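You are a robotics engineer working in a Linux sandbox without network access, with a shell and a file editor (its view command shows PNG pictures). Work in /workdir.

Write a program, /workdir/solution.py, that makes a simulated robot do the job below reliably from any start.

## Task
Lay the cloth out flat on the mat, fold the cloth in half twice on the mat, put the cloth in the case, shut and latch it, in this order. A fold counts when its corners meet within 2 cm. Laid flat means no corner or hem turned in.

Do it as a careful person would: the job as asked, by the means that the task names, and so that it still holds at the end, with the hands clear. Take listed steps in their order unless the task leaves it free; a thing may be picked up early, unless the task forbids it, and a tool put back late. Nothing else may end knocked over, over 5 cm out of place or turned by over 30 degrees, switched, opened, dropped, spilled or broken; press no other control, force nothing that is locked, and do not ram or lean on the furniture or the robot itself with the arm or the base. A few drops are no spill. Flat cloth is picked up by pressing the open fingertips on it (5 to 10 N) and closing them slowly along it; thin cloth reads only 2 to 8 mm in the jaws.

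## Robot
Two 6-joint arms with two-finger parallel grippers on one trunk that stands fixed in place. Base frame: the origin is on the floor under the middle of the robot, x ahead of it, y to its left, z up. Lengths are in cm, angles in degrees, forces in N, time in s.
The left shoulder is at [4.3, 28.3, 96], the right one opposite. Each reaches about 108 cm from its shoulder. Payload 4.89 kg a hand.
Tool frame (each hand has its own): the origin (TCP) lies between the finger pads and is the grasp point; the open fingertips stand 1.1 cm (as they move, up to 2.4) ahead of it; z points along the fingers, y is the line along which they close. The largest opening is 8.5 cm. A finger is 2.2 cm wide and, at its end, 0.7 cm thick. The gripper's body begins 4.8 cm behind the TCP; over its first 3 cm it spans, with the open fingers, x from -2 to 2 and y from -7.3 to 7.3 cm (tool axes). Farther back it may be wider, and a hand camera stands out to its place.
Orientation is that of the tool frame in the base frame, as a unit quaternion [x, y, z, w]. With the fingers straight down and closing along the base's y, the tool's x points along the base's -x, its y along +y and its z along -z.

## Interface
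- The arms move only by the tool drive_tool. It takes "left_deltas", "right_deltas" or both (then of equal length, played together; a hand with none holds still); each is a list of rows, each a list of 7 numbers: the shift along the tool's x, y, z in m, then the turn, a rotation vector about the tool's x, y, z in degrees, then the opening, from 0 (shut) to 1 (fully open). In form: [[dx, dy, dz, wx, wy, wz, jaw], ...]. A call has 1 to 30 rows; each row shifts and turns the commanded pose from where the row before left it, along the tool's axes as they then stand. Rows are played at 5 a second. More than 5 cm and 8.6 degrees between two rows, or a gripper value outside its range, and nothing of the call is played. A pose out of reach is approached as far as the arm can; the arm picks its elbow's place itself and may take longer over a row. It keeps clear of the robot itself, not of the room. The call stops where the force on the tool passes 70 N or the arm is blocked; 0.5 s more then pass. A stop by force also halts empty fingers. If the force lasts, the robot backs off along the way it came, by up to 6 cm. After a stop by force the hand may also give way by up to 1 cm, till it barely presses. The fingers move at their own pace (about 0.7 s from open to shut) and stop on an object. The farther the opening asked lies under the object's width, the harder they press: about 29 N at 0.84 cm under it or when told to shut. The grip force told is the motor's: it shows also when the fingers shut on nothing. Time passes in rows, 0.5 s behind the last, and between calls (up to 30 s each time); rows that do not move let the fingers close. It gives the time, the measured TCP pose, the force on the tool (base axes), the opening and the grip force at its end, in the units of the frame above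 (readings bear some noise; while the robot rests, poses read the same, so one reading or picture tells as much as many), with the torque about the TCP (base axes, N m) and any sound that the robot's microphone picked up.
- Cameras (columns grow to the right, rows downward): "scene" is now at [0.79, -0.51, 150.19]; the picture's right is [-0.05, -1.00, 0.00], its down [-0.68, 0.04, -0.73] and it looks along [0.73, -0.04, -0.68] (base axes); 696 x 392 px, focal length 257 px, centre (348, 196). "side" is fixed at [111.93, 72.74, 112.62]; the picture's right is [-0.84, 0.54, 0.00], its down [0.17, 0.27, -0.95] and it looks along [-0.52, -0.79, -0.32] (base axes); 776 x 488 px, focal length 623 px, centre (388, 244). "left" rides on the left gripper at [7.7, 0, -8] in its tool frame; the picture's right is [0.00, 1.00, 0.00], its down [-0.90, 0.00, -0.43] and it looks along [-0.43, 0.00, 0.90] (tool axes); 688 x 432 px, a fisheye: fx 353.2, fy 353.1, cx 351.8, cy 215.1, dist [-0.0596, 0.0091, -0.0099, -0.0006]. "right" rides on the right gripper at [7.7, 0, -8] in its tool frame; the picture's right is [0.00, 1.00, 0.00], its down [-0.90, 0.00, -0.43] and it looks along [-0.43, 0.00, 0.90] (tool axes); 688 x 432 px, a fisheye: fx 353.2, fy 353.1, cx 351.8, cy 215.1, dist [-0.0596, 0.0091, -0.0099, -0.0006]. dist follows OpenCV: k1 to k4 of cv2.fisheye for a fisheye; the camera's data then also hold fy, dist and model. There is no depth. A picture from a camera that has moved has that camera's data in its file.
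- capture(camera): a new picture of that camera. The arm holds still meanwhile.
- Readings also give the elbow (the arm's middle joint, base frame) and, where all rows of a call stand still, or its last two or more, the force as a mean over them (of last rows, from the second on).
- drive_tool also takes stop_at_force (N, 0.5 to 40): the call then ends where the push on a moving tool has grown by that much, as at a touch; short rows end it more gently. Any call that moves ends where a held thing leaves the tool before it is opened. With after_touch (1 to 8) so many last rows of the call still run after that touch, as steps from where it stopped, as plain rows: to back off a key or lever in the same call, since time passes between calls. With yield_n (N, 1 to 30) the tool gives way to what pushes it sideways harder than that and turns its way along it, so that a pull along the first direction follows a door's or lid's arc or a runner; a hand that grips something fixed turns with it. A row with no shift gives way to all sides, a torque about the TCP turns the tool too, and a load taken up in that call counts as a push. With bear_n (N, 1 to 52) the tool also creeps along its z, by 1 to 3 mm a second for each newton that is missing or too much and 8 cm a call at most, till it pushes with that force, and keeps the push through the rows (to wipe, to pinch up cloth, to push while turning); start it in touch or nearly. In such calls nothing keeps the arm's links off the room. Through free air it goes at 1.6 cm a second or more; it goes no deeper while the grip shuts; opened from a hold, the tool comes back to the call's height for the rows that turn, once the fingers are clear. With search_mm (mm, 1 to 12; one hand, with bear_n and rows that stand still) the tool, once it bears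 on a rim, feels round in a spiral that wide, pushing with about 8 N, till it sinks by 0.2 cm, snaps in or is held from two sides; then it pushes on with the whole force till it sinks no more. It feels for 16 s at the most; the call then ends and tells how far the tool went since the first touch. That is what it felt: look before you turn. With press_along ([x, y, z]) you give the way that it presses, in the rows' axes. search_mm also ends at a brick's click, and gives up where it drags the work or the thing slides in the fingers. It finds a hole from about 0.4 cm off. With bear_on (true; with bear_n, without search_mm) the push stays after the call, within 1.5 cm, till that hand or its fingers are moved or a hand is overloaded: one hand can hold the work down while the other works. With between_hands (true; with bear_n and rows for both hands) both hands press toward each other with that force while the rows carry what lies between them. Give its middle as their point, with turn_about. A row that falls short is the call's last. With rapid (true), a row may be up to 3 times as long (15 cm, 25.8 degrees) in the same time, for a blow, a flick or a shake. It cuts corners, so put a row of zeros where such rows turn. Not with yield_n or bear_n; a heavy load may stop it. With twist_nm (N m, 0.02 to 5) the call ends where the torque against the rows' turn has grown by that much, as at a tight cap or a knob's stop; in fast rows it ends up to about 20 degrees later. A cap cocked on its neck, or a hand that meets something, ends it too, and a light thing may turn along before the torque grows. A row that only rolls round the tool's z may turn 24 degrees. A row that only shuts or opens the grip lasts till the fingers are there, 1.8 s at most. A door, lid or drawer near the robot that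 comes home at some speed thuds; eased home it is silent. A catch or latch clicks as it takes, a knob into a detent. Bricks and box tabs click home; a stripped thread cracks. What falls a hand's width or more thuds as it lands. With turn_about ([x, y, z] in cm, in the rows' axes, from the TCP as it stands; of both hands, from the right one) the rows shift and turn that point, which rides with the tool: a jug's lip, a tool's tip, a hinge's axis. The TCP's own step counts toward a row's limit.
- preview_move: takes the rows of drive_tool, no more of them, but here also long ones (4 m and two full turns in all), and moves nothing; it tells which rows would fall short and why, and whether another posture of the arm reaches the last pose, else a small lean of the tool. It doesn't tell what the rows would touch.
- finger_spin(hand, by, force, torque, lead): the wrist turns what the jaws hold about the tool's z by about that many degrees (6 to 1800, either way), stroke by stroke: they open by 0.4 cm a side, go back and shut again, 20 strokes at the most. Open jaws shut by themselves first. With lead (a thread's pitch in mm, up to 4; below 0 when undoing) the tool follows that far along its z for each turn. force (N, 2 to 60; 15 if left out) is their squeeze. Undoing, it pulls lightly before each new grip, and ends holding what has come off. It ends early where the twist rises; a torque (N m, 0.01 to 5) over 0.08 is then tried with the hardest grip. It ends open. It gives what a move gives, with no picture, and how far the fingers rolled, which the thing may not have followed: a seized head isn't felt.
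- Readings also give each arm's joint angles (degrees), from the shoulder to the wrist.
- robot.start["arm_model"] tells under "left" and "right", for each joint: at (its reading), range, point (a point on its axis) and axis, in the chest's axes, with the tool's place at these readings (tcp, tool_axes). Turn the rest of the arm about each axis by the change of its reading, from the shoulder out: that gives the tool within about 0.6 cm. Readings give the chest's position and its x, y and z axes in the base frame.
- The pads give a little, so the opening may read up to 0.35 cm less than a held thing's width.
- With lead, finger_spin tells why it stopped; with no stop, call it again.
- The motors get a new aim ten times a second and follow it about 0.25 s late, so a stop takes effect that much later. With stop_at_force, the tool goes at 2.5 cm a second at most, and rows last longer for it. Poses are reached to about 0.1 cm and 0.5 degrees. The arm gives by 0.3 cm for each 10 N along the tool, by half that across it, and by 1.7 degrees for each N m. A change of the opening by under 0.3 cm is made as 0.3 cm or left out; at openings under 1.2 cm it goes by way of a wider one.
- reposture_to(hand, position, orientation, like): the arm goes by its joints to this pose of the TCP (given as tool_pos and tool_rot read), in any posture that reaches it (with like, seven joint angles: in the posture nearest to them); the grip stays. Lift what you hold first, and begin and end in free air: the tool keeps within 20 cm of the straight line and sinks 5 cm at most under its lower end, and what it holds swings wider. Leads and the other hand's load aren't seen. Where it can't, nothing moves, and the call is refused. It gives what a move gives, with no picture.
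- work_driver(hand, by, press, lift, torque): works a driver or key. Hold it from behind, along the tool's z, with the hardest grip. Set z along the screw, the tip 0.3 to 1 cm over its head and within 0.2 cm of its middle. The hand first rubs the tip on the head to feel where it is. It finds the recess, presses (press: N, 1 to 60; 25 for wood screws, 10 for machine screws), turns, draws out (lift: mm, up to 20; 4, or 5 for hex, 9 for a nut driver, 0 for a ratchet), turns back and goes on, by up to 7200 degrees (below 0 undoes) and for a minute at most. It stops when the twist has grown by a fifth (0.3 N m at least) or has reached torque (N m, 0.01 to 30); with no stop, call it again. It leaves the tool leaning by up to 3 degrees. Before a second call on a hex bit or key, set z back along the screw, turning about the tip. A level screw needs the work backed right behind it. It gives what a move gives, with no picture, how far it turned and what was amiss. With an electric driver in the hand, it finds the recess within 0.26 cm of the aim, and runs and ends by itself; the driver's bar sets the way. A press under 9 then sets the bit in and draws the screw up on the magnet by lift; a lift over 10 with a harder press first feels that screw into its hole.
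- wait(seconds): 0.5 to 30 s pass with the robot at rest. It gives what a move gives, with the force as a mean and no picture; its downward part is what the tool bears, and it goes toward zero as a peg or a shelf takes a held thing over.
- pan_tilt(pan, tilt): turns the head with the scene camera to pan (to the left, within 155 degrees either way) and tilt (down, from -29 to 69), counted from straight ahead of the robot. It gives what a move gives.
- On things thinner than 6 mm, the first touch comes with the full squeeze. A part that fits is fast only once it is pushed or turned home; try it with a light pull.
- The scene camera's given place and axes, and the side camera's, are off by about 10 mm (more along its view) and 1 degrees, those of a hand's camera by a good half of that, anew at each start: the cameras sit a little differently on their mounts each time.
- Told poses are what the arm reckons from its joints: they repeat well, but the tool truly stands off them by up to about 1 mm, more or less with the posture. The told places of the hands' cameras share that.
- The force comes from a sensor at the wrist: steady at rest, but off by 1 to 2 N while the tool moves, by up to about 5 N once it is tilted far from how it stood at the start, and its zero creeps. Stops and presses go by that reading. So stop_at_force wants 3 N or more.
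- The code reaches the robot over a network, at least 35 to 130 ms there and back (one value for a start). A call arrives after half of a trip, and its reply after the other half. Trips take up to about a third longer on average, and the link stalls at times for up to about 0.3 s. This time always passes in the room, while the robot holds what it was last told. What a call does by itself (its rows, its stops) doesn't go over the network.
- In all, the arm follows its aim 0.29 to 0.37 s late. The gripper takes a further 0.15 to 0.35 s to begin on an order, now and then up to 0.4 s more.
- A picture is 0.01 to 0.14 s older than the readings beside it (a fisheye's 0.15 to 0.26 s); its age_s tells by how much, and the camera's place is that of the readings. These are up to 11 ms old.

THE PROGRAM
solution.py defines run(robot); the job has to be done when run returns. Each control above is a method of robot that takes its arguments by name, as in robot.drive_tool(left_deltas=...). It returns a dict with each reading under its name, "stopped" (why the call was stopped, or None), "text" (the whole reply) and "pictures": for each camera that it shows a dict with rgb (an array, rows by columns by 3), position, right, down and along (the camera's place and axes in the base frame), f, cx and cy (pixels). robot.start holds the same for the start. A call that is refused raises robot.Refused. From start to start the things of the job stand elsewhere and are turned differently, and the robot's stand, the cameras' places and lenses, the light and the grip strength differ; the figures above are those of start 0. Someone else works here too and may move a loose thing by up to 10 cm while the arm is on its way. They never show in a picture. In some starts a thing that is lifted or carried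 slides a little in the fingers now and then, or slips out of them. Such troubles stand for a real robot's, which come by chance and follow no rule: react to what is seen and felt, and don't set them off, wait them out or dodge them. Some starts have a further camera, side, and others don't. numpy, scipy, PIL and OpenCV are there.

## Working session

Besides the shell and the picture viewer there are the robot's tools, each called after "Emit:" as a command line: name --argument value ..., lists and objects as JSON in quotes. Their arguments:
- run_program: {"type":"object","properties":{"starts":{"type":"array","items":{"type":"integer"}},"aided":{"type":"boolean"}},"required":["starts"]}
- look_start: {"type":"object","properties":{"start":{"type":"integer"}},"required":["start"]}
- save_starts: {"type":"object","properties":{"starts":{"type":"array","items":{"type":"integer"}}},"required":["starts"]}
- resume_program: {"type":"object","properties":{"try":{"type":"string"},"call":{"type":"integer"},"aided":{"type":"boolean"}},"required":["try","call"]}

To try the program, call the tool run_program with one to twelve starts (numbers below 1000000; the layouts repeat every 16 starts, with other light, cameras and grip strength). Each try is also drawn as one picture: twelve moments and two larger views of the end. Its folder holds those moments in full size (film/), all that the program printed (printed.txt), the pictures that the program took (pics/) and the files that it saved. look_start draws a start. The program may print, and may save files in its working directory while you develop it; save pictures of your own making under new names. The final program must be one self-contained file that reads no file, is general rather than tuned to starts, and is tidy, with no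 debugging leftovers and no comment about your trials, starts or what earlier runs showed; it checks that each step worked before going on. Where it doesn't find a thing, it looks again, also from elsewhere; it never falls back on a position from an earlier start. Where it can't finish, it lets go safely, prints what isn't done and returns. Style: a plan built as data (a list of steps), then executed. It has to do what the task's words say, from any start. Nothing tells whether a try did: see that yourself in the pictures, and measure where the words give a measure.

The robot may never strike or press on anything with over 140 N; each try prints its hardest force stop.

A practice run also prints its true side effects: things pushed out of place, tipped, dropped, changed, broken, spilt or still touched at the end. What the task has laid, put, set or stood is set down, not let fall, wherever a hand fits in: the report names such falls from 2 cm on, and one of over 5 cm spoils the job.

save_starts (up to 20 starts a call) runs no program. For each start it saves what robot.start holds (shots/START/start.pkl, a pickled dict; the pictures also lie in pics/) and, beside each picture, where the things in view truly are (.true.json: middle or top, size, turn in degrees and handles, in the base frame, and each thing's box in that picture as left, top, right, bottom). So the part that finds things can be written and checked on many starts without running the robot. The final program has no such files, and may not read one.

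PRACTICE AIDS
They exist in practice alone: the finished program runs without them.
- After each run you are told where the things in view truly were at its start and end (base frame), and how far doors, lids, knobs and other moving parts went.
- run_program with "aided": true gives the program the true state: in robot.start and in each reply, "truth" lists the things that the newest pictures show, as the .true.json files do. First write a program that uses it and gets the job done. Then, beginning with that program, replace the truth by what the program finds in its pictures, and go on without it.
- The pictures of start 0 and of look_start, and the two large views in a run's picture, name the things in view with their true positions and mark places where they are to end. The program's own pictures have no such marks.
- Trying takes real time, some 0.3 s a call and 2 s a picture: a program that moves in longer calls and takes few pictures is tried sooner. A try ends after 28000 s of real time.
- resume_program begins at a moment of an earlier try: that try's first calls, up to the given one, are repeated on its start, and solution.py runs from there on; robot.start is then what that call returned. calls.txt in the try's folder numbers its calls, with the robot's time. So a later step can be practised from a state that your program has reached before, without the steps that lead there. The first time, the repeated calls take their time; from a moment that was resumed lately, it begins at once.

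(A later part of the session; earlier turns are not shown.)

```bash
cd /workdir/dev; cat p3_vision.py p4_survey.py
```

```text
# ---------------------------------------------------------------- pictures

UNSEEN, OTHER_THING, TABLE, MAT, YELLOW, TEAL = range(6)


def chroma(rgb):
    """Red and blue against green as log ratios, and the brightness."""
    light = cv2.GaussianBlur(np.asarray(rgb, np.float32), (0, 0), 0.8) + 6
    ratios = np.log(light[..., ::2] / light[..., 1:2])
    return ratios, light.max(axis=2)


def colour_cast(view):
    """How a camera tints the brown table top."""
    ratios, brightness = chroma(view.picture["rgb"])
    top = Grid((92, 0), (56, 100), 1.0)
    samples = view.from_above(top, TABLE_GUESS, ratios)[view.from_above(top, TABLE_GUESS, brightness) > 35]
    samples = samples[(samples[:, 1] > -0.6) & (samples[:, 0] - samples[:, 1] > 0.1) & (samples[:, 0] > -0.1)]
    if len(samples) < 300:
        return None
    centre = np.median(samples, axis=0)
    for _ in range(3):
        gaps = np.linalg.norm(samples - centre, axis=1)
        centre = np.median(samples[gaps <= np.median(gaps)], axis=0)
    return centre - (0.19, -0.23)


def classify(rgb, cast):
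    ratios, brightness = chroma(rgb)
    red, blue = np.moveaxis(ratios - cast, 2, 0)
    kinds = np.full(red.shape, OTHER_THING, np.uint8)
    lit = brightness > 28
    kinds[lit & (red - blue > 0.18) & (red > 0.06)] = TABLE
    kinds[lit & (blue - red > 0.12) & (blue > 0.06)] = MAT
    kinds[lit & (red < -0.42) & (blue < 0.14)] = TEAL
    kinds[lit & (blue < -0.45) & (red > -0.15) & (red < 0.1 - 0.45 * blue)] = YELLOW
    kinds[(kinds == TABLE) & ~thick(kinds == TABLE, 3)] = OTHER_THING    # streaks of sheen on the cloth
    return kinds


def grown(mask, cells):
    disc = cv2.getStructuringElement(cv2.MORPH_ELLIPSE, (2 * cells + 1,) * 2)
    return cv2.dilate(mask.astype(np.uint8), disc) > 0


def thick(mask, cells):
    """The mask without its thin streaks."""
    return grown(~grown(~mask, cells), cells)


def largest_patch(mask):
    count, labels, stats, _ = cv2.connectedComponentsWithStats(mask.astype(np.uint8))
    if count < 2:
        return np.zeros(mask.shape, bool)
    return labels == 1 + np.argmax(stats[1:, cv2.CC_STAT_AREA])


def outline(mask):
    """The outer boundary of the largest patch, as (row, column) pairs."""
    contours, _ = cv2.findContours(mask.astype(np.uint8), cv2.RETR_EXTERNAL, cv2.CHAIN_APPROX_NONE)
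    if not contours:
        return np.zeros((0, 2), int)
    return max(contours, key=cv2.contourArea)[:, 0, ::-1]


class Grid:
    """A window of square cells on the table; rows run along x and columns along y."""

    def __init__(self, centre, size, cell):
        self.cell = cell
        self.origin = np.asarray(centre[:2]) - np.asarray(size) / 2
        shape = np.round(np.broadcast_to(size, 2) / cell).astype(int)
        self.points = self.place(np.moveaxis(np.indices(shape), 0, 2))

    def place(self, cells):
        return self.origin + np.asarray(cells) * self.cell

    def at_level(self, z):
        return np.dstack([self.points, np.full(self.points.shape[:2], z)])


class DrapedGrid(Grid):
    """A grid that droops over the table's near edge as the cloth does."""

    RADIUS = 1.6

    def __init__(self, job, centre, size, cell):
        super().__init__(centre, size, cell)
        over = np.maximum(job.brink - job.mat.local(self.points)[..., 0], 0)
        bend = np.minimum(over / self.RADIUS, np.pi / 2)
        back, down = over - self.RADIUS * np.sin(bend), over + self.RADIUS * (1 - np.cos(bend) - bend)
        self.droop = np.dstack([back[..., None] * heading(job.mat.yaw), -down])

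    def at_level(self, z):
        return super().at_level(z) + self.droop


class View:
    """A picture, with the kind of thing in each pixel and the camera's corrected place."""

    def __init__(self, camera, picture, tool_axes=None):
        self.camera, self.picture, self.tool_axes = camera, picture, tool_axes
        self.kinds = None
        self.focal = np.array([picture["f"], picture.get("fy", picture["f"])])
        self.middle = np.array([picture["cx"], picture["cy"]])
        self.fisheye = np.array(picture["dist"]) if picture.get("model") == "fisheye" else None
        self.mount(np.zeros(6))

    def mount(self, error):
        """Correct for a hand camera's shift and turn on its mount."""
        self.position = np.array(self.picture["position"], float)
        self.axes = np.column_stack([self.picture[name] for name in ("right", "down", "along")])
        if self.tool_axes is not None:
            self.position += self.tool_axes @ error[:3]
            self.axes = self.axes @ Rotation.from_rotvec(error[3:], degrees=True).as_matrix()

    def pixels(self, points):
        local = (points - self.position) @ self.axes
        radius = np.maximum(np.linalg.norm(local[..., :2], axis=-1), 1e-9)
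        angle = np.minimum(np.arctan2(radius, local[..., 2]), 1.25)
        if self.fisheye is None:
            reach = np.tan(angle)
        else:
            reach = angle * np.polyval([*self.fisheye[::-1], 1], angle ** 2)
        return self.middle + self.focal * local[..., :2] * (reach / radius)[..., None]

    def rays(self, pixels):
        flat = (np.asarray(pixels, float) - self.middle) / self.focal
        if self.fisheye is not None:
            flat = cv2.fisheye.undistortPoints(flat[None], np.eye(3), self.fisheye)[0]
        return np.column_stack([flat, np.ones(len(flat))]) @ self.axes.T

    def shadow(self, rays, z):
        """Where rays from the camera meet the level z."""
        return self.position[:2] + rays[:, :2] * ((z - self.position[2]) / rays[:, 2])[:, None]

    def from_above(self, grid, z, layer=None):
        """What the camera sees in each cell of a grid at level z."""
        where = self.pixels(grid.at_level(z)).astype(np.float32)
        return cv2.remap(self.kinds if layer is None else layer, where, None, cv2.INTER_NEAREST)


class Eyes:
    """The cameras, with what has been learnt of their tint and their mounts."""

    def __init__(self, robot, hands):
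        self.robot, self.hands = robot, hands
        self.cast = {}
        self.error = {camera: np.zeros(6) for camera in (*HANDS, "scene")}

    def look(self, *cameras):
        self.hands.wait()
        views = []
        for camera in cameras:
            picture = self.robot.capture(camera=camera)["pictures"][camera]
            view = View(camera, picture, self.hands.frame(camera)[1] if camera in HANDS else None)
            view.mount(self.error[camera])
            if self.cast.get(camera) is None:
                self.cast[camera] = colour_cast(view)
            view.kinds = classify(picture["rgb"], 0 if self.cast[camera] is None else self.cast[camera])
            DBG.view(view)  #DBG
            views.append(view)
        return views


# ---------------------------------------------------------------- the mat

MAT_THICKNESS = 0.2


@dataclass
class Mat:
    centre: np.ndarray
    yaw: float
    size: np.ndarray
    z: float

    def local(self, points):
        ahead = heading(self.yaw)
        return (points - self.centre) @ np.column_stack([ahead, across(ahead)])

    def place(self, x, y):
        ahead = heading(self.yaw)
        return self.centre + x * ahead + y * across(ahead)

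    def overhang(self, points):
        return (np.abs(self.local(points)) - self.size / 2).max(axis=-1)


def spot_mat(view):
    """The mat's rough place in the head camera's picture, or None."""
    grid = Grid((88, 0), (70, 160), 0.5)
    blue = view.from_above(grid, TABLE_GUESS) == MAT
    blue = largest_patch(cv2.morphologyEx(blue.astype(np.uint8), cv2.MORPH_OPEN, np.ones((5, 5))))
    if blue.sum() * grid.cell ** 2 < 350:
        return None
    centre, size, yaw = cv2.minAreaRect(grid.points[blue].astype(np.float32))
    return Mat(np.array(centre), wrap(yaw, 90), np.full(2, max(size)), TABLE_GUESS)


def mat_edge_pixels(view, mat):
    """Pixels on the boundary between the mat and the bare table."""
    ratios, _ = chroma(view.picture["rgb"])
    blueness = ratios[..., 1] - ratios[..., 0]
    is_mat, is_table = view.kinds == MAT, view.kinds == TABLE
    if not is_mat.any() or not is_table.any():
        return np.zeros((0, 2))
    level = (np.median(blueness[is_mat]) + np.median(blueness[is_table])) / 2
    bluer = blueness > level
    solid = [~grown(~mask, 2) for mask in (is_mat, is_table, view.kinds == OTHER_THING)]
    edge = bluer & grown(~bluer, 1) & grown(solid[0], 5) & grown(solid[1], 6)
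    edge &= ~grown(solid[2] | (view.kinds >= YELLOW), 6)
    pixels = np.argwhere(edge)[::3, ::-1].astype(float)
    if len(pixels):
        pixels = pixels[np.abs(mat.overhang(view.shadow(view.rays(pixels), mat.z))) < 6]
    return pixels


def calibrate(views, mat):
    """Fit the mat and both hand cameras' mount errors to the mat's edges in many views."""
    edges = [(view, mat_edge_pixels(view, mat)) for view in views]
    edges = [(view, pixels) for view, pixels in edges if len(pixels) > 30]
    if any(sum(view.camera == hand for view, _ in edges) < 3 for hand in HANDS):
        raise Trouble("the mat's edges do not show in enough pictures")

    def unpack(values):
        return Mat(values[:2], values[2], values[3:5], mat.z), dict(zip(HANDS, values[5:].reshape(2, 6)))

    def misfit(values):
        fitted, errors = unpack(values)
        gaps = [0.3 * values[5:]]
        for view, pixels in edges:
            view.mount(errors[view.camera])
            gaps.append(fitted.overhang(view.shadow(view.rays(pixels), mat.z)))
        return np.concatenate(gaps)

    values = np.concatenate([mat.centre, [mat.yaw], mat.size, np.zeros(12)])
    for scale in (1.0, 0.15):
        fit = least_squares(misfit, values, loss="cauchy", f_scale=scale, max_nfev=25)
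        values = fit.x
    DBG.log("calib", np.round(values, 2), "med", np.round(np.median(np.abs(fit.fun)), 3), [len(p) for _, p in edges])  #DBG
    if np.median(np.abs(fit.fun)) > 0.2:
        raise Trouble("the pictures of the mat do not agree")
    return unpack(values)


def find_brink(views, mat):
    """Where the table ends toward the robot, as an x in the mat's axes."""
    xs = -mat.size[0] / 2 - np.arange(1, 20, 0.1)
    lines = np.array([[np.append(mat.place(x, y), mat.z - MAT_THICKNESS) for x in xs] for y in range(-25, 26)])
    ends = []
    for view in views:
        for kinds in cv2.remap(view.kinds, view.pixels(lines).astype(np.float32), None, cv2.INTER_NEAREST):
            end = np.argmax(kinds != TABLE)
            if end > 0 and (kinds[end:end + 20] == OTHER_THING).all():
                ends.append(xs[end])
    agreeing = np.abs(np.subtract.outer(ends, ends)) < 0.4
    DBG.log("brink", np.percentile(ends or [0], [10, 30, 50, 70, 90]), len(ends), agreeing.sum(axis=1).max(initial=0))  #DBG
    if agreeing.sum(axis=1).max(initial=0) < 25:
        raise Trouble("the table's edge does not show")
    return float(np.median(np.array(ends)[agreeing[agreeing.sum(axis=1).argmax()]]))


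# ---------------------------------------------------------------- the case

CASE_HALF = 9.3                # half the outer width of the square box
CASE_HEIGHT = 5.8
HINGE_BACK = 9.5               # hinge axis behind the box's middle
LID_LENGTH = 18.9
LID_OPEN = 112.0
LATCH_FRONT = 9.9              # latch pivot ahead of the box's middle
LATCH_HEIGHT = 3.8
LATCH_LENGTH = 2.5


@dataclass
class Case:
    centre: np.ndarray
    yaw: float                 # the way that its latch faces
    z: float
    lid: float = LID_OPEN

    def place(self, front, left=0.0, up=0.0):
        ahead = heading(self.yaw)
        return np.append(self.centre + front * ahead + left * across(ahead), self.z + up)

    def on_lid(self, out, left=0.0, above=0.0, angle=None):
        """A point so far out from the hinge and so far off the lid's outer face."""
        c, s = heading(self.lid if angle is None else angle)
        return self.place(out * c - above * s - HINGE_BACK, left, CASE_HEIGHT + out * s + above * c)

    def box_corners(self):
        return np.array([self.place(a * CASE_HALF, b * CASE_HALF, up)
                         for a in (-1, 1) for b in (-1, 1) for up in (0, CASE_HEIGHT)])

    def lid_corners(self, ceiling):
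        """The corners of as much of the lid as lies under a given level."""
        length = min(LID_LENGTH, (ceiling - self.z - CASE_HEIGHT) / max(heading(self.lid)[1], 0.01))
        return np.array([self.on_lid(out, side * CASE_HALF, above)
                         for out in (0, length) for side in (-1, 1) for above in (0, 0.25)])

    def lid_surface(self):
        """Points all over the lid, to keep the arm clear of."""
        return np.array([self.on_lid(out, left) for out in np.linspace(0, LID_LENGTH + 1, 9)
                         for left in np.linspace(-CASE_HALF, CASE_HALF, 9)])


def case_outline(view):
    """Rays to the case's outline, but for the stretches where something hides it."""
    teal = largest_patch(cv2.morphologyEx((view.kinds == TEAL).astype(np.uint8), cv2.MORPH_CLOSE, np.ones((7, 7))))
    cells = outline(teal)[::3]
    dark = np.asarray(view.picture["rgb"]).max(axis=2) < 62
    hidden = (view.kinds == YELLOW) | ~grown(~(dark & (view.kinds == OTHER_THING)), 2)
    hidden[[0, -1]] = hidden[:, [0, -1]] = True
    cells = cells[~grown(hidden, 7)[tuple(cells.T)]]
    rays = view.rays(cells[:, ::-1]) if len(cells) > 20 else np.zeros((0, 3))
    return rays[rays[:, 2] < -0.3 * np.linalg.norm(rays, axis=1)]


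def case_misfit(case, outlines):
    """How far each point of the seen outlines lies from the outline that this case would have."""
    gaps = []
    for view, rays in outlines:
        parts = case.box_corners(), case.lid_corners(view.position[2] - 1)
        points = view.shadow(rays, case.z)
        gap = np.min([outside_hull(points, view.shadow(part - view.position, case.z)) for part in parts], axis=0)
        gaps.append(gap * rays[:, 2] / np.linalg.norm(rays, axis=1))
    return np.concatenate(gaps)


def fit_case(views, guesses, free_lid=False):
    """The case whose outline suits the views best, and the share of outline that it explains."""
    outlines = [(view, case_outline(view)) for view in views]
    outlines = [(view, rays) for view, rays in outlines if len(rays) > 20]
    if not outlines:
        return guesses[0], 0.0

    def refine(guess, scale):
        def unpack(values):
            return replace(guess, centre=values[:2], yaw=values[2], lid=values[3] if free_lid else guess.lid)

        start = [*guess.centre, guess.yaw] + [guess.lid] * free_lid
        fit = least_squares(lambda values: case_misfit(unpack(values), outlines), start, loss="cauchy",
                            f_scale=scale, max_nfev=15, x_scale=[1, 1, 4, 4][:len(start)])
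        return unpack(fit.x), float(np.mean(np.abs(fit.fun) < 0.5))

    return max((refine(refine(guess, 2.0)[0], 0.3) for guess in guesses), key=lambda result: result[1])


def spot_case(view, z):
    """The rough middle of the case in the head camera's picture, or None."""
    grid = Grid((88, 0), (70, 180), 0.5)
    teal = largest_patch(view.from_above(grid, z + CASE_HEIGHT / 2) == TEAL)
    if teal.sum() * grid.cell ** 2 < 80:
        return None
    points = grid.points[teal]
    span = np.linalg.norm(points - view.position[:2], axis=1)
    return points[span < span.min() + 22].mean(axis=0)


# ---------------------------------------------------------------- the job

class Job:
    """The robot and what it knows of the table."""

    def __init__(self, robot):
        self.robot = robot
        self.hands = Hands(robot)
        self.eyes = Eyes(robot, self.hands)
        self.mat = None
        self.brink = None      # the table's near edge, as an x in the mat's axes
        self.case = None
        self.home = None       # where the case belongs
        self.side = 27.0       # the cloth's side, measured anew once it lies flat
        self.shape = None      # the cloth as last seen, as long as it has not been touched
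        self.setbacks = 0

    @property
    def safe_z(self):
        """A height at which the fingertips pass over the open lid."""
        return (self.mat.z if self.mat else TABLE_GUESS) + 29

    def raised(self, hand_pose):
        """The upright pose at the safe height over a lower one."""
        return hand_pose if hand_pose[2] >= self.safe_z else pose(hand_pose, self.safe_z, hand_pose[3])

    def rise(self, *hands):
        z = self.safe_z
        low = {hand: self.raised(self.hands.pose(hand)) for hand in hands if self.hands.pose(hand)[2] < z - 0.5}
        if low:
            self.hands.go(low)

    def travel(self, goals, openings=None):
        """Bring hands to their goals by way of the safe height."""
        routes = {hand: [self.raised(self.hands.pose(hand)), self.raised(goal), goal] for hand, goal in goals.items()}
        self.hands.go(routes, openings=openings)

    def rest_pose(self, hand):
        return pose((50, 47 * SIDE[hand]), self.safe_z + 6)

    def rest(self, *hands):
        away = [hand for hand in hands if distance(self.hands.pose(hand), self.rest_pose(hand)) > 2]
        if away:
            self.travel({hand: self.rest_pose(hand) for hand in away})

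    def view_pose(self, point, height, yaw=0.0, lean=0.0):
        """A pose from which a point on the table shows in the part of the picture free of fingers."""
        back = (height + 10) * np.tan(np.radians(13 + lean)) - 7.7
        return pose(point - back * heading(yaw), self.mat.z + height, yaw, lean * heading(yaw))


def head_views(job):
    """Pictures of the head camera, each in another direction."""
    for pan, tilt in ((0, 42), (-20, 45), (20, 45), (0, 55)):
        job.robot.pan_tilt(pan=pan, tilt=tilt)
        yield job.eyes.look("scene")[0]


def survey_mat(job):
    """Find the mat, feel its height and calibrate the hand cameras on it."""
    hands = job.hands
    job.rest(*HANDS)
    hands.set_opening(dict.fromkeys(HANDS, 0))
    hands.wait(1)
    hands.empty = {hand: hands.width(hand) for hand in HANDS}
    hands.set_opening(dict.fromkeys(HANDS, FULL_OPENING))
    job.mat = next(filter(None, map(spot_mat, head_views(job))), None)
    if job.mat is None:
        raise Trouble("the mat is nowhere to be seen")
    views = []
    for hand in HANDS:
        for height, yaw, lean in ((40, 0, 0), (33, -75, 12), (30, 45, -5), (29, -25, 25)):
            job.travel({hand: job.view_pose(job.mat.centre, height, yaw * SIDE[hand], lean)})
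            views += job.eyes.look(hand)
        job.rest(hand)

    grid = Grid(job.mat.centre, 24, 0.5)
    bare = views[0].from_above(grid, job.mat.z) == MAT
    room = np.minimum(cv2.distanceTransform(bare.astype(np.uint8), cv2.DIST_L2, 3) * grid.cell, 6)
    room -= 0.1 * np.linalg.norm(grid.points - job.mat.place(-10, 8), axis=2)
    spot = grid.place(np.unravel_index(np.argmax(room), room.shape))
    job.travel({"left": pose(spot, job.mat.z + 3)}, {"left": 1.5})
    if not hands.touch({"left": shifted(hands.pose("left"), z=-7)}):
        raise Trouble("the mat was not felt")
    job.mat.z = hands.pose("left")[2]
    job.travel({"left": job.rest_pose("left")}, {"left": FULL_OPENING})
    job.mat, errors = calibrate(views, job.mat)
    job.eyes.error.update(errors)


def survey_brink(job):
    """Find the table's near edge, over which a hem can be taken by its faces."""
    near = job.mat.place(-job.mat.size[0] / 2, 0)
    job.travel({hand: job.view_pose(near + (0, 13 * SIDE[hand]), 30) for hand in HANDS},
               dict.fromkeys(HANDS, FULL_OPENING))
    job.brink = find_brink(job.eyes.look(*HANDS), job.mat)


def find_case(job, free_lid=False):
    """Look at the case from two sides with the right hand's camera; search anew if it has gone."""
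    def look_near(point):
        views = []
        for sideways, yaw in ((9, -25), (-7, 20)):
            job.travel({"right": job.view_pose(point + (0, sideways), 44, yaw, 4)}, {"right": FULL_OPENING})
            views += job.eyes.look("right")
        return views

    def places():
        if job.case:
            yield job.case.centre
        job.rest(*HANDS)
        for view in head_views(job):
            yield spot_case(view, job.mat.z)

    for point in places():
        if point is None:
            continue
        views = look_near(point)
        case, share = fit_case(views, [job.case], free_lid) if job.case else (None, 0)
        if share < 0.7:
            lids = (LID_OPEN, 50, 0) if free_lid else (LID_OPEN,)
            guesses = [Case(point, yaw, job.mat.z - 0.1, lid) for yaw in range(0, 360, 45) for lid in lids]
            case, share = fit_case(views, guesses, free_lid)
        DBG.log("case", case, round(share, 2), "TRUE", DBG.truth.get("case"), DBG.truth.get("case lid", {}).get("now"))  #DBG
        if share > 0.6:
            job.case = case
            return views
    raise Trouble("the case is nowhere to be seen")
```

```bash
cd /workdir/dev; cat p5_shape.py p9_case.py dbg.py e54.py e53.py e48.py
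```

```text
# ---------------------------------------------------------------- the cloth as it is seen

BLUNT = 0.9                    # a corner that falls so far short of its sides' crossing is turned in


class Shape:
    """The cloth's silhouette at one level, as all given views agree on it."""

    def __init__(self, job, views, grid, z=None):
        self.grid, self.views = grid, views
        z = z or job.mat.z + 0.2
        kinds = np.array([view.from_above(grid, z) for view in views])
        for view, layer in zip(views, kinds):
            latch = job.case.place(LATCH_FRONT + 1.2, 0, LATCH_HEIGHT + 0.6)
            near = np.linalg.norm(grid.points - view.shadow(latch[None] - view.position, z), axis=2) < 3.8
            layer[near & (layer == YELLOW)] = UNSEEN
        kinds[(kinds == TABLE) & (job.mat.overhang(grid.points) < -1)] = OTHER_THING
        bare = ((kinds == TABLE) | (kinds == MAT)).any(axis=0)
        yellow = (kinds == YELLOW).any(axis=0) & ~bare
        streak = int(np.ceil(0.4 / grid.cell))
        self.mask = largest_patch(~thick(~yellow, streak) & ~bare)
        self.hidden = thick(~bare & ~self.mask, streak)
        self.contour = grid.place(outline(self.mask))
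        self.points = grid.points[self.mask]
        self.area = len(self.points) * grid.cell ** 2

    @property
    def middle(self):
        return self.points.mean(axis=0)

    def inward(self, point, radius=4.0):
        """From a point of the outline into the cloth."""
        return unit(self.points[np.linalg.norm(self.points - point, axis=1) < radius].mean(axis=0) - point)

    def angles(self, radius):
        """The angle that the cloth fills round each point of the outline."""
        cells = int(round(radius / self.grid.cell))
        disc = cv2.getStructuringElement(cv2.MORPH_ELLIPSE, (2 * cells + 1,) * 2).astype(np.float32)
        filled = cv2.filter2D((self.hidden | self.mask).astype(np.float32), -1, disc / disc.sum())
        return 360 * filled[tuple(outline(self.mask).T)]

    def tips(self):
        """The outline's jutting points, the sharpest first."""
        if not self.area:
            return []
        score = self.angles(1.5) + self.angles(4.5)
        tips = []
        for index in np.argsort(score):
            if score[index] < 300 and all(distance(self.contour[index], tip) > 4 for tip in tips):
                tips.append(self.contour[index])
        return tips

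    def tip_near(self, point, within):
        """The jutting point that is nearest to a given one, or None."""
        tips = [tip for tip in self.tips() if distance(tip, point) < within]
        return min(tips, key=lambda tip: distance(tip, point), default=None)

    def edge_near(self, point, inward):
        """Where a finger that passes the point on its way inward meets the cloth."""
        offsets = self.points - point
        depths = offsets[np.abs(offsets @ across(inward)) < 1.1] @ inward
        depths = depths[np.abs(depths) < 4]
        if not len(depths) or depths.min() < -3.8:
            raise Trouble("the cloth is no longer where it was")
        return point + depths.min() * inward

    def corner_near(self, point, *ways):
        """A corner near the point, from where the outline begins along two ways that lead into the cloth."""
        offsets = self.contour[np.linalg.norm(self.contour - point, axis=1) < 5] - point
        if not len(offsets):
            raise Trouble("the cloth is no longer where it was")
        return point + sum(np.percentile(offsets @ way, 10) * way for way in ways)

    def squareness(self, corner):
        """How many degrees the outline round a corner is off a right angle."""
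        index = np.argmin(np.linalg.norm(self.contour - corner, axis=1))
        return max(abs(self.angles(radius)[index] - 92) for radius in (2.0, 4.5))

    def box(self):
        """The corners of the smallest rectangle round the cloth: near left, far left, far right, near right."""
        centre, size, yaw = cv2.minAreaRect(self.contour.astype(np.float32))
        ahead = heading(wrap(yaw, 90))
        axes = np.array([ahead, across(ahead)])
        half = np.abs((self.contour - centre) @ axes.T).max(axis=0)
        return centre + np.array([(-1, 1), (1, 1), (1, -1), (-1, -1)]) * half @ axes

    def quad(self):
        """The points of the outline that reach farthest into the corners of its box."""
        box = self.box()
        diagonals = [unit(box[i] - box[i - 1]) + unit(box[i] - box[i - 3]) for i in range(4)]
        return np.array([self.contour[np.argmax(self.contour @ way)] for way in diagonals])

    def corners(self):
        """Where straight lines along the four sides cross, in the order of the box."""
        box = self.box()
        lines = []
        for start, end in zip(box, np.roll(box, -1, axis=0)):
            along, length = unit(end - start), distance(start, end)
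            way, out = (self.contour - start) @ along, (self.contour - start) @ across(along)
            own = (np.abs(way / length - 0.5) < 0.38) & (out > -4)
            slope, offset = np.polyfit(way[own], out[own], 1) if own.sum() > 5 else (0, 0)
            normal = across(along) - slope * along
            lines.append([*normal, normal @ start + offset])
        pairs = np.stack([lines, np.roll(lines, 1, axis=0)], axis=1)
        return np.linalg.solve(pairs[..., :2], pairs[..., 2:])[..., 0]

    def gaps(self, points):
        """How far each of the points is from the outline."""
        return np.array([np.linalg.norm(self.contour - point, axis=1).min() for point in points])


def side_lengths(corners):
    """The lengths of the left, far, right and near sides."""
    return np.linalg.norm(corners - np.roll(corners, -1, axis=0), axis=1)


def look_at_cloth(job, point, hands=HANDS):
    """The cloth's shape, seen from two sides by the hands that are free."""
    views = []
    spots = {hand: [point + (-2, 13 * SIDE[hand])] for hand in hands}
    if len(hands) == 1:
        spots[hands[0]].append(point + (-4, 1 * SIDE[hands[0]]))
    for turn in range(3 - len(hands)):
        job.travel({hand: job.hands.arm[hand].drawn_in(job.view_pose(spots[hand][turn], 36)) for hand in hands},
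                   dict.fromkeys(hands, FULL_OPENING))
        views += job.eyes.look(*hands)
    shape = Shape(job, views, Grid(point, (60, 76), 0.15))
    if shape.area < 50:
        raise Trouble("the cloth is not where it was")
    DBG.cloth("look"); DBG.log("area", round(shape.area))  #DBG
    DBG.top("look", Grid(shape.middle, 40, 0.12), job.mat.z, views, shape.tips(), [])  #DBG
    return shape


def current_shape(job):
    """The cloth's shape as last seen or, if that is out of date, found anew from the head camera on."""
    shape, job.shape = job.shape, None
    if shape:
        return shape
    job.rest(*HANDS)
    for view in head_views(job):
        rough = Shape(job, [view], Grid(job.mat.place(8, 0), (76, 130), 0.5))
        if rough.area > 40:
            return look_at_cloth(job, rough.middle, HANDS if abs(rough.middle[1]) < 25 else
                                 ["left" if rough.middle[1] > 0 else "right"])
    raise Trouble("the cloth is nowhere to be seen")


def lies_flat(job, shape):
    """Whether the silhouette is a whole square on the mat, with no corner or hem turned in."""
    corners = shape.corners()
    sides = side_lengths(corners)
    diagonals = np.linalg.norm(corners[:2] - corners[2:], axis=1)
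    DBG.log("flat?", sides, diagonals, "gaps", shape.gaps(corners), "hem", np.abs(outside_hull(shape.contour, corners)).max().round(2), "over", job.mat.overhang(shape.contour).max().round(1))  #DBG
    return (sides.min() > 0.8 * job.side and np.ptp(sides) < 1.5 and np.ptp(diagonals) < 2.0
            and shape.gaps(corners).max() < BLUNT and np.abs(outside_hull(shape.contour, corners)).max() < 0.9
            and job.mat.overhang(shape.contour).max() < 0)


def lies_folded(job, shape, folds):
    """Whether the silhouette is that of the square folded so often with its corners together."""
    corners = shape.corners()
    wanted = job.side / np.array([2, folds, 2, folds])
    excess = side_lengths(corners) - wanted
    DBG.log("folded?", folds, excess, "gaps", shape.gaps(corners), "out", outside_hull(shape.contour, corners).max().round(2))  #DBG
    return (-1.5 < excess.min() and excess.max() < 2.0 and shape.gaps(corners).max() < 1.5
            and outside_hull(shape.contour, corners).max() < 1.3 and job.mat.overhang(shape.contour).max() < 0.5)


# ---------------------------------------------------------------- handling the case

def check_case_in_place(job):
    """Make sure with one picture that the case still stands where it was last seen."""
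    view = job.eyes.look("right")[0]
    rays = case_outline(view)
    share = np.mean(np.abs(case_misfit(job.case, [(view, rays)])) < 0.8) if len(rays) > 20 else 0.0
    DBG.log("in place?", round(share, 2), len(rays))  #DBG
    if share < 0.5:
        DBG.save("moved", view.picture["rgb"][:, :, ::-1])  #DBG
        raise Trouble("the case has been moved")


def carrying_route(job, goal):
    """Poses of the right hand, on a side wall, that take the case from its place to a goal."""
    case, arm = job.case, job.hands.arm["right"]
    turn = wrap(goal.yaw - case.yaw)
    options = []
    for turn in (turn, turn - np.copysign(360, turn)):
        shares = np.linspace(0, 1, 3 + int(abs(turn) / 15))
        cases = [replace(case, centre=case.centre + share * (goal.centre - case.centre), yaw=case.yaw + share * turn)
                 for share in shares]
        for wall in (-1, 1):
            for front, flip in ((-1.0, 180), (1.0, 0)):
                route = [pose(stage.place(front, wall * (CASE_HALF - 0.15)), case.z + 3.0,
                              wrap(case.yaw + flip) + share * turn) for stage, share in zip(cases, shares)]
                if arm.can_follow(route):
                    room = min(arm.clearance(shifted(step, z=up), stage.lid_surface())
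                               for step, stage in zip(route, cases) for up in (0, 6, 12))
                    options.append((min(room, 3) - abs(turn) / 200, room, route))
    DBG.log("carry options", [round(o[1], 1) for o in options])  #DBG
    if not options or max(option[1] for option in options) < 0:
        return None
    return max(options, key=lambda option: option[0])[2]


def move_case(job, goal):
    """Carry the open case by a side wall, just clear of the table, and set it down at the goal."""
    hands = job.hands
    for _ in range(4):
        if distance(job.case.centre, goal.centre) < 2.5 and abs(wrap(job.case.yaw - goal.yaw)) < 12:
            return
        halfway = replace(goal, yaw=job.case.yaw + wrap(goal.yaw - job.case.yaw) / 2)
        stage, route = next(((stage, route) for stage in (goal, halfway) if (route := carrying_route(job, stage))),
                            (None, None))
        if route is None:
            raise Trouble("the hand cannot take the case")
        job.travel({"right": shifted(route[0], z=9)}, {"right": 5.0})
        check_case_in_place(job)
        hands.go({"right": shifted(route[0], z=4)}, openings={"right": 3.0})
        if hands.touch({"right": route[0]}, 5.0):
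            raise Trouble("the fingers met the case's rim")
        hands.set_opening({"right": 0})
        hands.go({"right": shifted(route[0], z=0.9)}, 4)
        if hands.holds("right"):
            hands.go({"right": [shifted(step, z=0.9) for step in route[1:]]}, 10)
            hands.touch({"right": route[-1]}, 8.0)
            job.case = replace(job.case, centre=stage.centre, yaw=stage.yaw)
        hands.set_opening({"right": 3.0})
        find_case(job)
    raise Trouble("the case did not get to its place")


def clear_mat(job):
    """Set the case aside, its lid turned away, so that the hands have room over the mat."""
    job.rest("left")
    find_case(job)
    job.home = job.home or job.case
    move_case(job, replace(job.case, centre=job.mat.place(-5, -45), yaw=job.mat.yaw + 90))


def return_case(job):
    """Put the case back where it stood."""
    job.rest("left")
    find_case(job, free_lid=True)
    move_case(job, job.home)


LID_GAP = 2.8                  # the jaws' opening round the lid


def lid_route(case, corner, swing, flip):
    """Poses with the jaws loosely round a front corner of the lid, from open to nearly shut.

    The hand leans ever more toward the given side, so that the lid rests on the lower finger.
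    """
    outward = heading(case.yaw + corner * swing)
    route = []
    for angle in np.linspace(case.lid - 3.5, 3, 12):
        lean = np.radians(np.clip(92 - angle, 0, 48))
        along = np.append(-np.sin(lean) * outward, -np.cos(lean))
        spot = case.on_lid(LID_LENGTH - 1.4, corner * (CASE_HALF - 1.4), 0, angle)
        normal = case.on_lid(0, 0, 1, angle) - case.on_lid(0, 0, 0, angle)
        closing = unit(normal - (normal @ along) * along)
        axes = np.column_stack([np.cross(flip * closing, along), flip * closing, along])
        route.append(pose_of(spot + closing * LID_GAP / 2 - TIP * along, axes))
    route = np.array(route)
    route[:, 3] = np.degrees(np.unwrap(np.radians(route[:, 3])))
    return [*route, shifted(route[-1], *(3.5 * outward))]


def shut_lid(job):
    """Tip the lid over and ease it down."""
    hands = job.hands
    find_case(job, free_lid=True)
    if job.case.lid > 70:
        routes = (lid_route(job.case, corner, swing, flip)
                  for swing in (0, 45, 90, 120) for corner in (-1, 1) for flip in (-1, 1))
        route = next(filter(hands.arm["right"].can_follow, routes), None)
        if route is None:
            raise Trouble("the lid is out of reach")
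        job.travel({"right": shifted(route[0], z=5)}, {"right": LID_GAP})
        check_case_in_place(job)
        if hands.touch({"right": route[0]}):
            raise Trouble("the fingers met the lid's edge")
        hands.go({"right": route[1:-2]}, 10)
        hands.go({"right": route[-2:]}, 3)
        DBG.log("lid sounds", hands.heard("thud"))  #DBG
        job.case = replace(job.case, lid=0.0)
        find_case(job, free_lid=True)
    if job.case.lid > 5:
        raise Trouble("the lid is not shut")
    job.case = replace(job.case, lid=0.0)


def latch_is_shut(job):
    """Whether, seen from above, the yellow latch lies flat against the case's front."""
    case = job.case
    point = case.place(LATCH_FRONT + 1)[:2]
    yaw = wrap(case.yaw - 90, 180)
    job.travel({"right": job.view_pose(point, 18, yaw)}, {"right": FULL_OPENING})
    view = job.eyes.look("right")[0]
    grid = Grid(point, 10, 0.1)
    yellow = grid.points[largest_patch(view.from_above(grid, case.z + LATCH_HEIGHT + 1) == YELLOW)]
    if len(yellow) < 50:
        raise Trouble("the latch is not where it was")
    reach = np.percentile((yellow - case.centre) @ heading(case.yaw), 99)
    DBG.log("latch reach", round(reach, 2), DBG.truth.get("case latch", {}).get("now")); DBG.top("latch", grid, case.z + LATCH_HEIGHT + 1, [view])  #DBG
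    return reach < LATCH_FRONT + LATCH_LENGTH / 2


def shut_latch(job):
    """Sweep the shut fingers up along the latch's tip until it clicks home."""
    hands, arm = job.hands, job.hands.arm["right"]
    if latch_is_shut(job):
        return
    case = job.case
    yaw = wrap(case.yaw, 180)
    start = arm.within_reach(pose(case.place(LATCH_FRONT + LATCH_LENGTH + 2.4), case.z + 0.9, yaw), heading(yaw))
    start[:2] += 2 * np.radians(start[4:])
    inward = -heading(case.yaw)
    job.travel({"right": shifted(start, *-inward, z=8)}, {"right": 0})
    check_case_in_place(job)
    hands.go({"right": [shifted(start, *-inward), start]}, 6)
    hands.trace({"right": [shifted(start, *(3.8 * inward), z=3.9)]}, 2)
    DBG.log("click", hands.heard("click"))  #DBG
    hands.go({"right": shifted(start, z=7)}, 8)
    find_case(job)
    if not latch_is_shut(job):
        raise Trouble("the latch did not take")


# ---------------------------------------------------------------- the plan

def withdraw(job):
    job.rest(*HANDS)


PLAN = [
    ("find the mat", survey_mat),
    ("find the table's edge", survey_brink),
    ("make room on the mat", clear_mat),
    ("lay the cloth out flat", spread_cloth),
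    ("fold the cloth once", fold_first),
    ("fold the cloth again", fold_second),
    ("put the cloth in the case", stow_cloth),
    ("put the case back", return_case),
    ("shut the lid", shut_lid),
    ("latch the lid", shut_latch),
    ("bring the hands clear", withdraw),
]
MOST_SETBACKS = 12


def release_safely(job):
    """Bring the free hands clear, lay whatever is still held on the mat, and let go."""
    hands = job.hands
    held = [hand for hand in HANDS if hands.holds(hand)]
    for hand in sorted(set(HANDS) - set(held), key=lambda hand: -hands.pose(hand)[2]):
        job.rest(hand)
    if not held:
        return
    now = {hand: hands.pose(hand) for hand in held}
    if min(step[2] for step in now.values()) > job.mat.z + 8:
        shift = job.mat.place(-4, middle_line(job)) - np.mean([step[:2] for step in now.values()], axis=0)
        hands.trace({hand: [job.raised(step), *(
            hands.arm[hand].within_reach(pose(step[:2] + shift + (ahead, 0), job.mat.z + height, step[3]))
            for ahead, height in ((-2, 33), (8, 6)))] for hand, step in now.items()})
    hands.touch({hand: at_height(hands.pose(hand), job.mat.z + 2.0) for hand in held}, 6.0)
    hands.set_opening(dict.fromkeys(held, 3.0))
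    job.rise(*held)


def execute(job, index=0):
    """Work through the plan; after a setback, go on from the step that mends it."""
    actions = [action for _, action in PLAN]
    while index < len(PLAN):
        name, action = PLAN[index]
        DBG.state(job, str(index)); DBG.log("STEP", name)  #DBG
        if DBG.stop(index): return  #DBG
        try:
            action(job)
            index += 1
        except (Trouble, job.robot.Refused) as trouble:
            print(f"Setback in '{name}': {trouble}.")
            DBG.log("TROUBLE", trouble)  #DBG
            job.setbacks += 1
            if isinstance(trouble, Rumpled):
                index = actions.index(spread_cloth)
            try:
                release_safely(job)
            except (Trouble, job.robot.Refused) as further:
                print(f"While letting go: {further}.")
            if job.setbacks > MOST_SETBACKS:
                print("Not done: " + "; ".join(name for name, _ in PLAN[index:]) + ".")
                return
            if DBG.give_up(job.setbacks): return  #DBG
    DBG.cloth("end")  #DBG
    print("The cloth is folded and in the case, which is shut and latched.")


def run(robot):
    robot = DBG.wrap(robot)  #DBG
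    execute(Job(robot))
import os, pickle, time
np.set_printoptions(precision=2, suppress=True, linewidth=200)
class TimeUp(Exception): pass
def pick():
    for i in range(999):
        try: os.close(os.open('/tmp/lock%d'%i,os.O_CREAT|os.O_EXCL)); return i
        except FileExistsError: pass
class _Debug:
    def __init__(s): s.f=None; s.n=0; s.views=[]; s.t=0; s.truth={}; s.t0=time.time(); s.calls=0
    def log(s,*a):
        if s.f is None: s.f=open('log.txt','w')
        print('[%d %.0fs]'%(s.calls,s.t),*a,file=s.f,flush=True)
    def drive(s,h,opt):
        r=h.reading; s.t=r['time_s']
        extra=[l for l in r['text'].split('\n') if any(w in l for w in ('sound','heard','click','thud','short'))]
        s.log('  drive',opt or '',' | '.join('%s %s w%.2f F%s'%(k[0],np.round(h.pose(k),1),h.width(k),np.round(h.force(k),1)) for k in HANDS),(r['stopped'] or '')[:90],extra or '')
    def view(s,v):
        s.log('  view',v.camera,len(s.views)); s.views.append(v)
        if len(s.views)>12: s.views[-13]=None
        pickle.dump((v.camera,v.picture,v.tool_axes,v.position,v.axes,dict(s.truth)),open('view%03d.pkl'%(len(s.views)-1),'wb')) if s.keep else None
    keep=False
    def wrap(s,robot):
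        class W:
            def __getattr__(w,k):
                a=getattr(robot,k)
                if k in('start','Refused'): return a
                def f(**kw):
                    if s.t>s.limit: s.log('TIME LIMIT'); raise TimeUp()
                    r=a(**kw); s.calls+=1
                    for t in r.get('truth') or []: s.truth.setdefault(t['name'],{}).update(t)
                    return r
                return f
        for t in robot.start.get('truth') or []: s.truth.setdefault(t['name'],{}).update(t)
        return W()
    def cloth(s,tag=''):
        t=s.truth.get('cloth')
        if t: s.log('TRUE cloth',tag,t['own_corners'],'top',t['top_z'],s.gaps())
    def gaps(s):
        t=s.truth.get('cloth')
        if not t: return ''
        K=np.array(t['own_corners']); return 'd01,12,23,30,02,13=%s open %.2f'%(np.round([distance(K[a],K[b]) for a,b in((0,1),(1,2),(2,3),(3,0),(0,2),(1,3))],1),t['lies_open'])
    def save(s,name,img):
        s.n+=1; cv2.imwrite('d%03d_%s.jpg'%(s.n,name),img); s.log('  saved d%03d_%s'%(s.n,name))
    def top(s,name,grid,z,views,marks=(),lines=()):
        ims=[]
        for v in views:
            im=v.from_above(grid,z,np.ascontiguousarray(v.picture['rgb'][:,:,::-1]))
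            px=lambda p:tuple(int(round(x)) for x in ((np.asarray(p[:2])-grid.origin)/grid.cell)[::-1])
            for l in lines: cv2.polylines(im,[np.array([px(p) for p in l])],True,(255,255,255),1)
            t=s.truth.get('cloth')
            if t:
                for p in t['own_corners']: cv2.circle(im,px(p),4,(0,255,0),1)
            for p in marks: cv2.drawMarker(im,px(p),(0,0,255),cv2.MARKER_CROSS,9,1)
            ims.append(im[::-1,::-1])
        s.save(name,np.hstack(ims))
    stop_at=99; most=99; limit=1e9
    def stop(s,i): return i>=s.stop_at
    def give_up(s,n): return n>=s.most
    def photo(s,job,cam=None):
        if cam: im=job.robot.capture(camera=cam)['pictures'][cam]['rgb'][60:,100:600,::-1]
        else:
            try:
                p=job.robot.capture(camera='side')['pictures']['side']; v=View('side',p); c=np.array(s.truth['cloth']['centre']) if 'cloth' in s.truth else np.append(job.mat.centre,80)
                x,y=np.clip(v.pixels(c).astype(int),(130,130),(640,355)); im=p['rgb'][y-130:y+130,x-130:x+130,::-1]
            except Exception: im=job.robot.capture(camera='scene')['pictures']['scene']['rgb'][20:320,190:500,::-1]
        s.save('photo',np.ascontiguousarray(im))
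    def state(s,job,name):
        d={k:v for k,v in job.__dict__.items() if k not in('robot','hands','eyes','shape')}
        for k in('mat','case','home'):
            if d.get(k) is not None: d[k]=dict(d[k].__dict__)
        pickle.dump(dict(d=d,cast=job.eyes.cast,error=job.eyes.error,model=job.robot.start['arm_model'],opening=job.hands.opening,empty=job.hands.empty,calls=s.calls),open('state_%s_%d.pkl'%(name,s.calls),'wb'))
    def load(s,robot,path):
        st=pickle.load(open(path,'rb')); robot.start['arm_model']=st['model']; s.calls=st['calls']
        if 'left_tool_pos' not in robot.start: robot.start.update(robot.wait(seconds=.5))
        job=Job(robot); job.__dict__.update(st['d'])
        for k,c in(('mat',Mat),('case',Case),('home',Case)):
            if st['d'].get(k) is not None: setattr(job,k,c(**st['d'][k]))
        job.eyes.cast,job.eyes.error=st['cast'],st['error']; job.hands.opening=st['opening']; job.hands.empty=st['empty']
        return job
DBG=_Debug()


def run(robot):
    global SCOOP_DEPTHS
    DBG.limit=900; DBG.stop_at=7
    v=pick()
    if v%2: SCOOP_DEPTHS=(5.6,5.0,4.6,5.3)
    DBG.log("VARIANT",SCOOP_DEPTHS[0])
    try: execute(Job(DBG.wrap(robot)))
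    except TimeUp: print('time up')
def run(robot):
    DBG.most=1
    job=DBG.load(DBG.wrap(robot), '/workdir/runs/083_start53/state_6_222.pkl')
    execute(job,6)
def run(robot):
    DBG.stop_at=6; DBG.most=1
    job=DBG.load(DBG.wrap(robot), '/workdir/runs/079_start53/state_4_158.pkl')
    execute(job,4)
```

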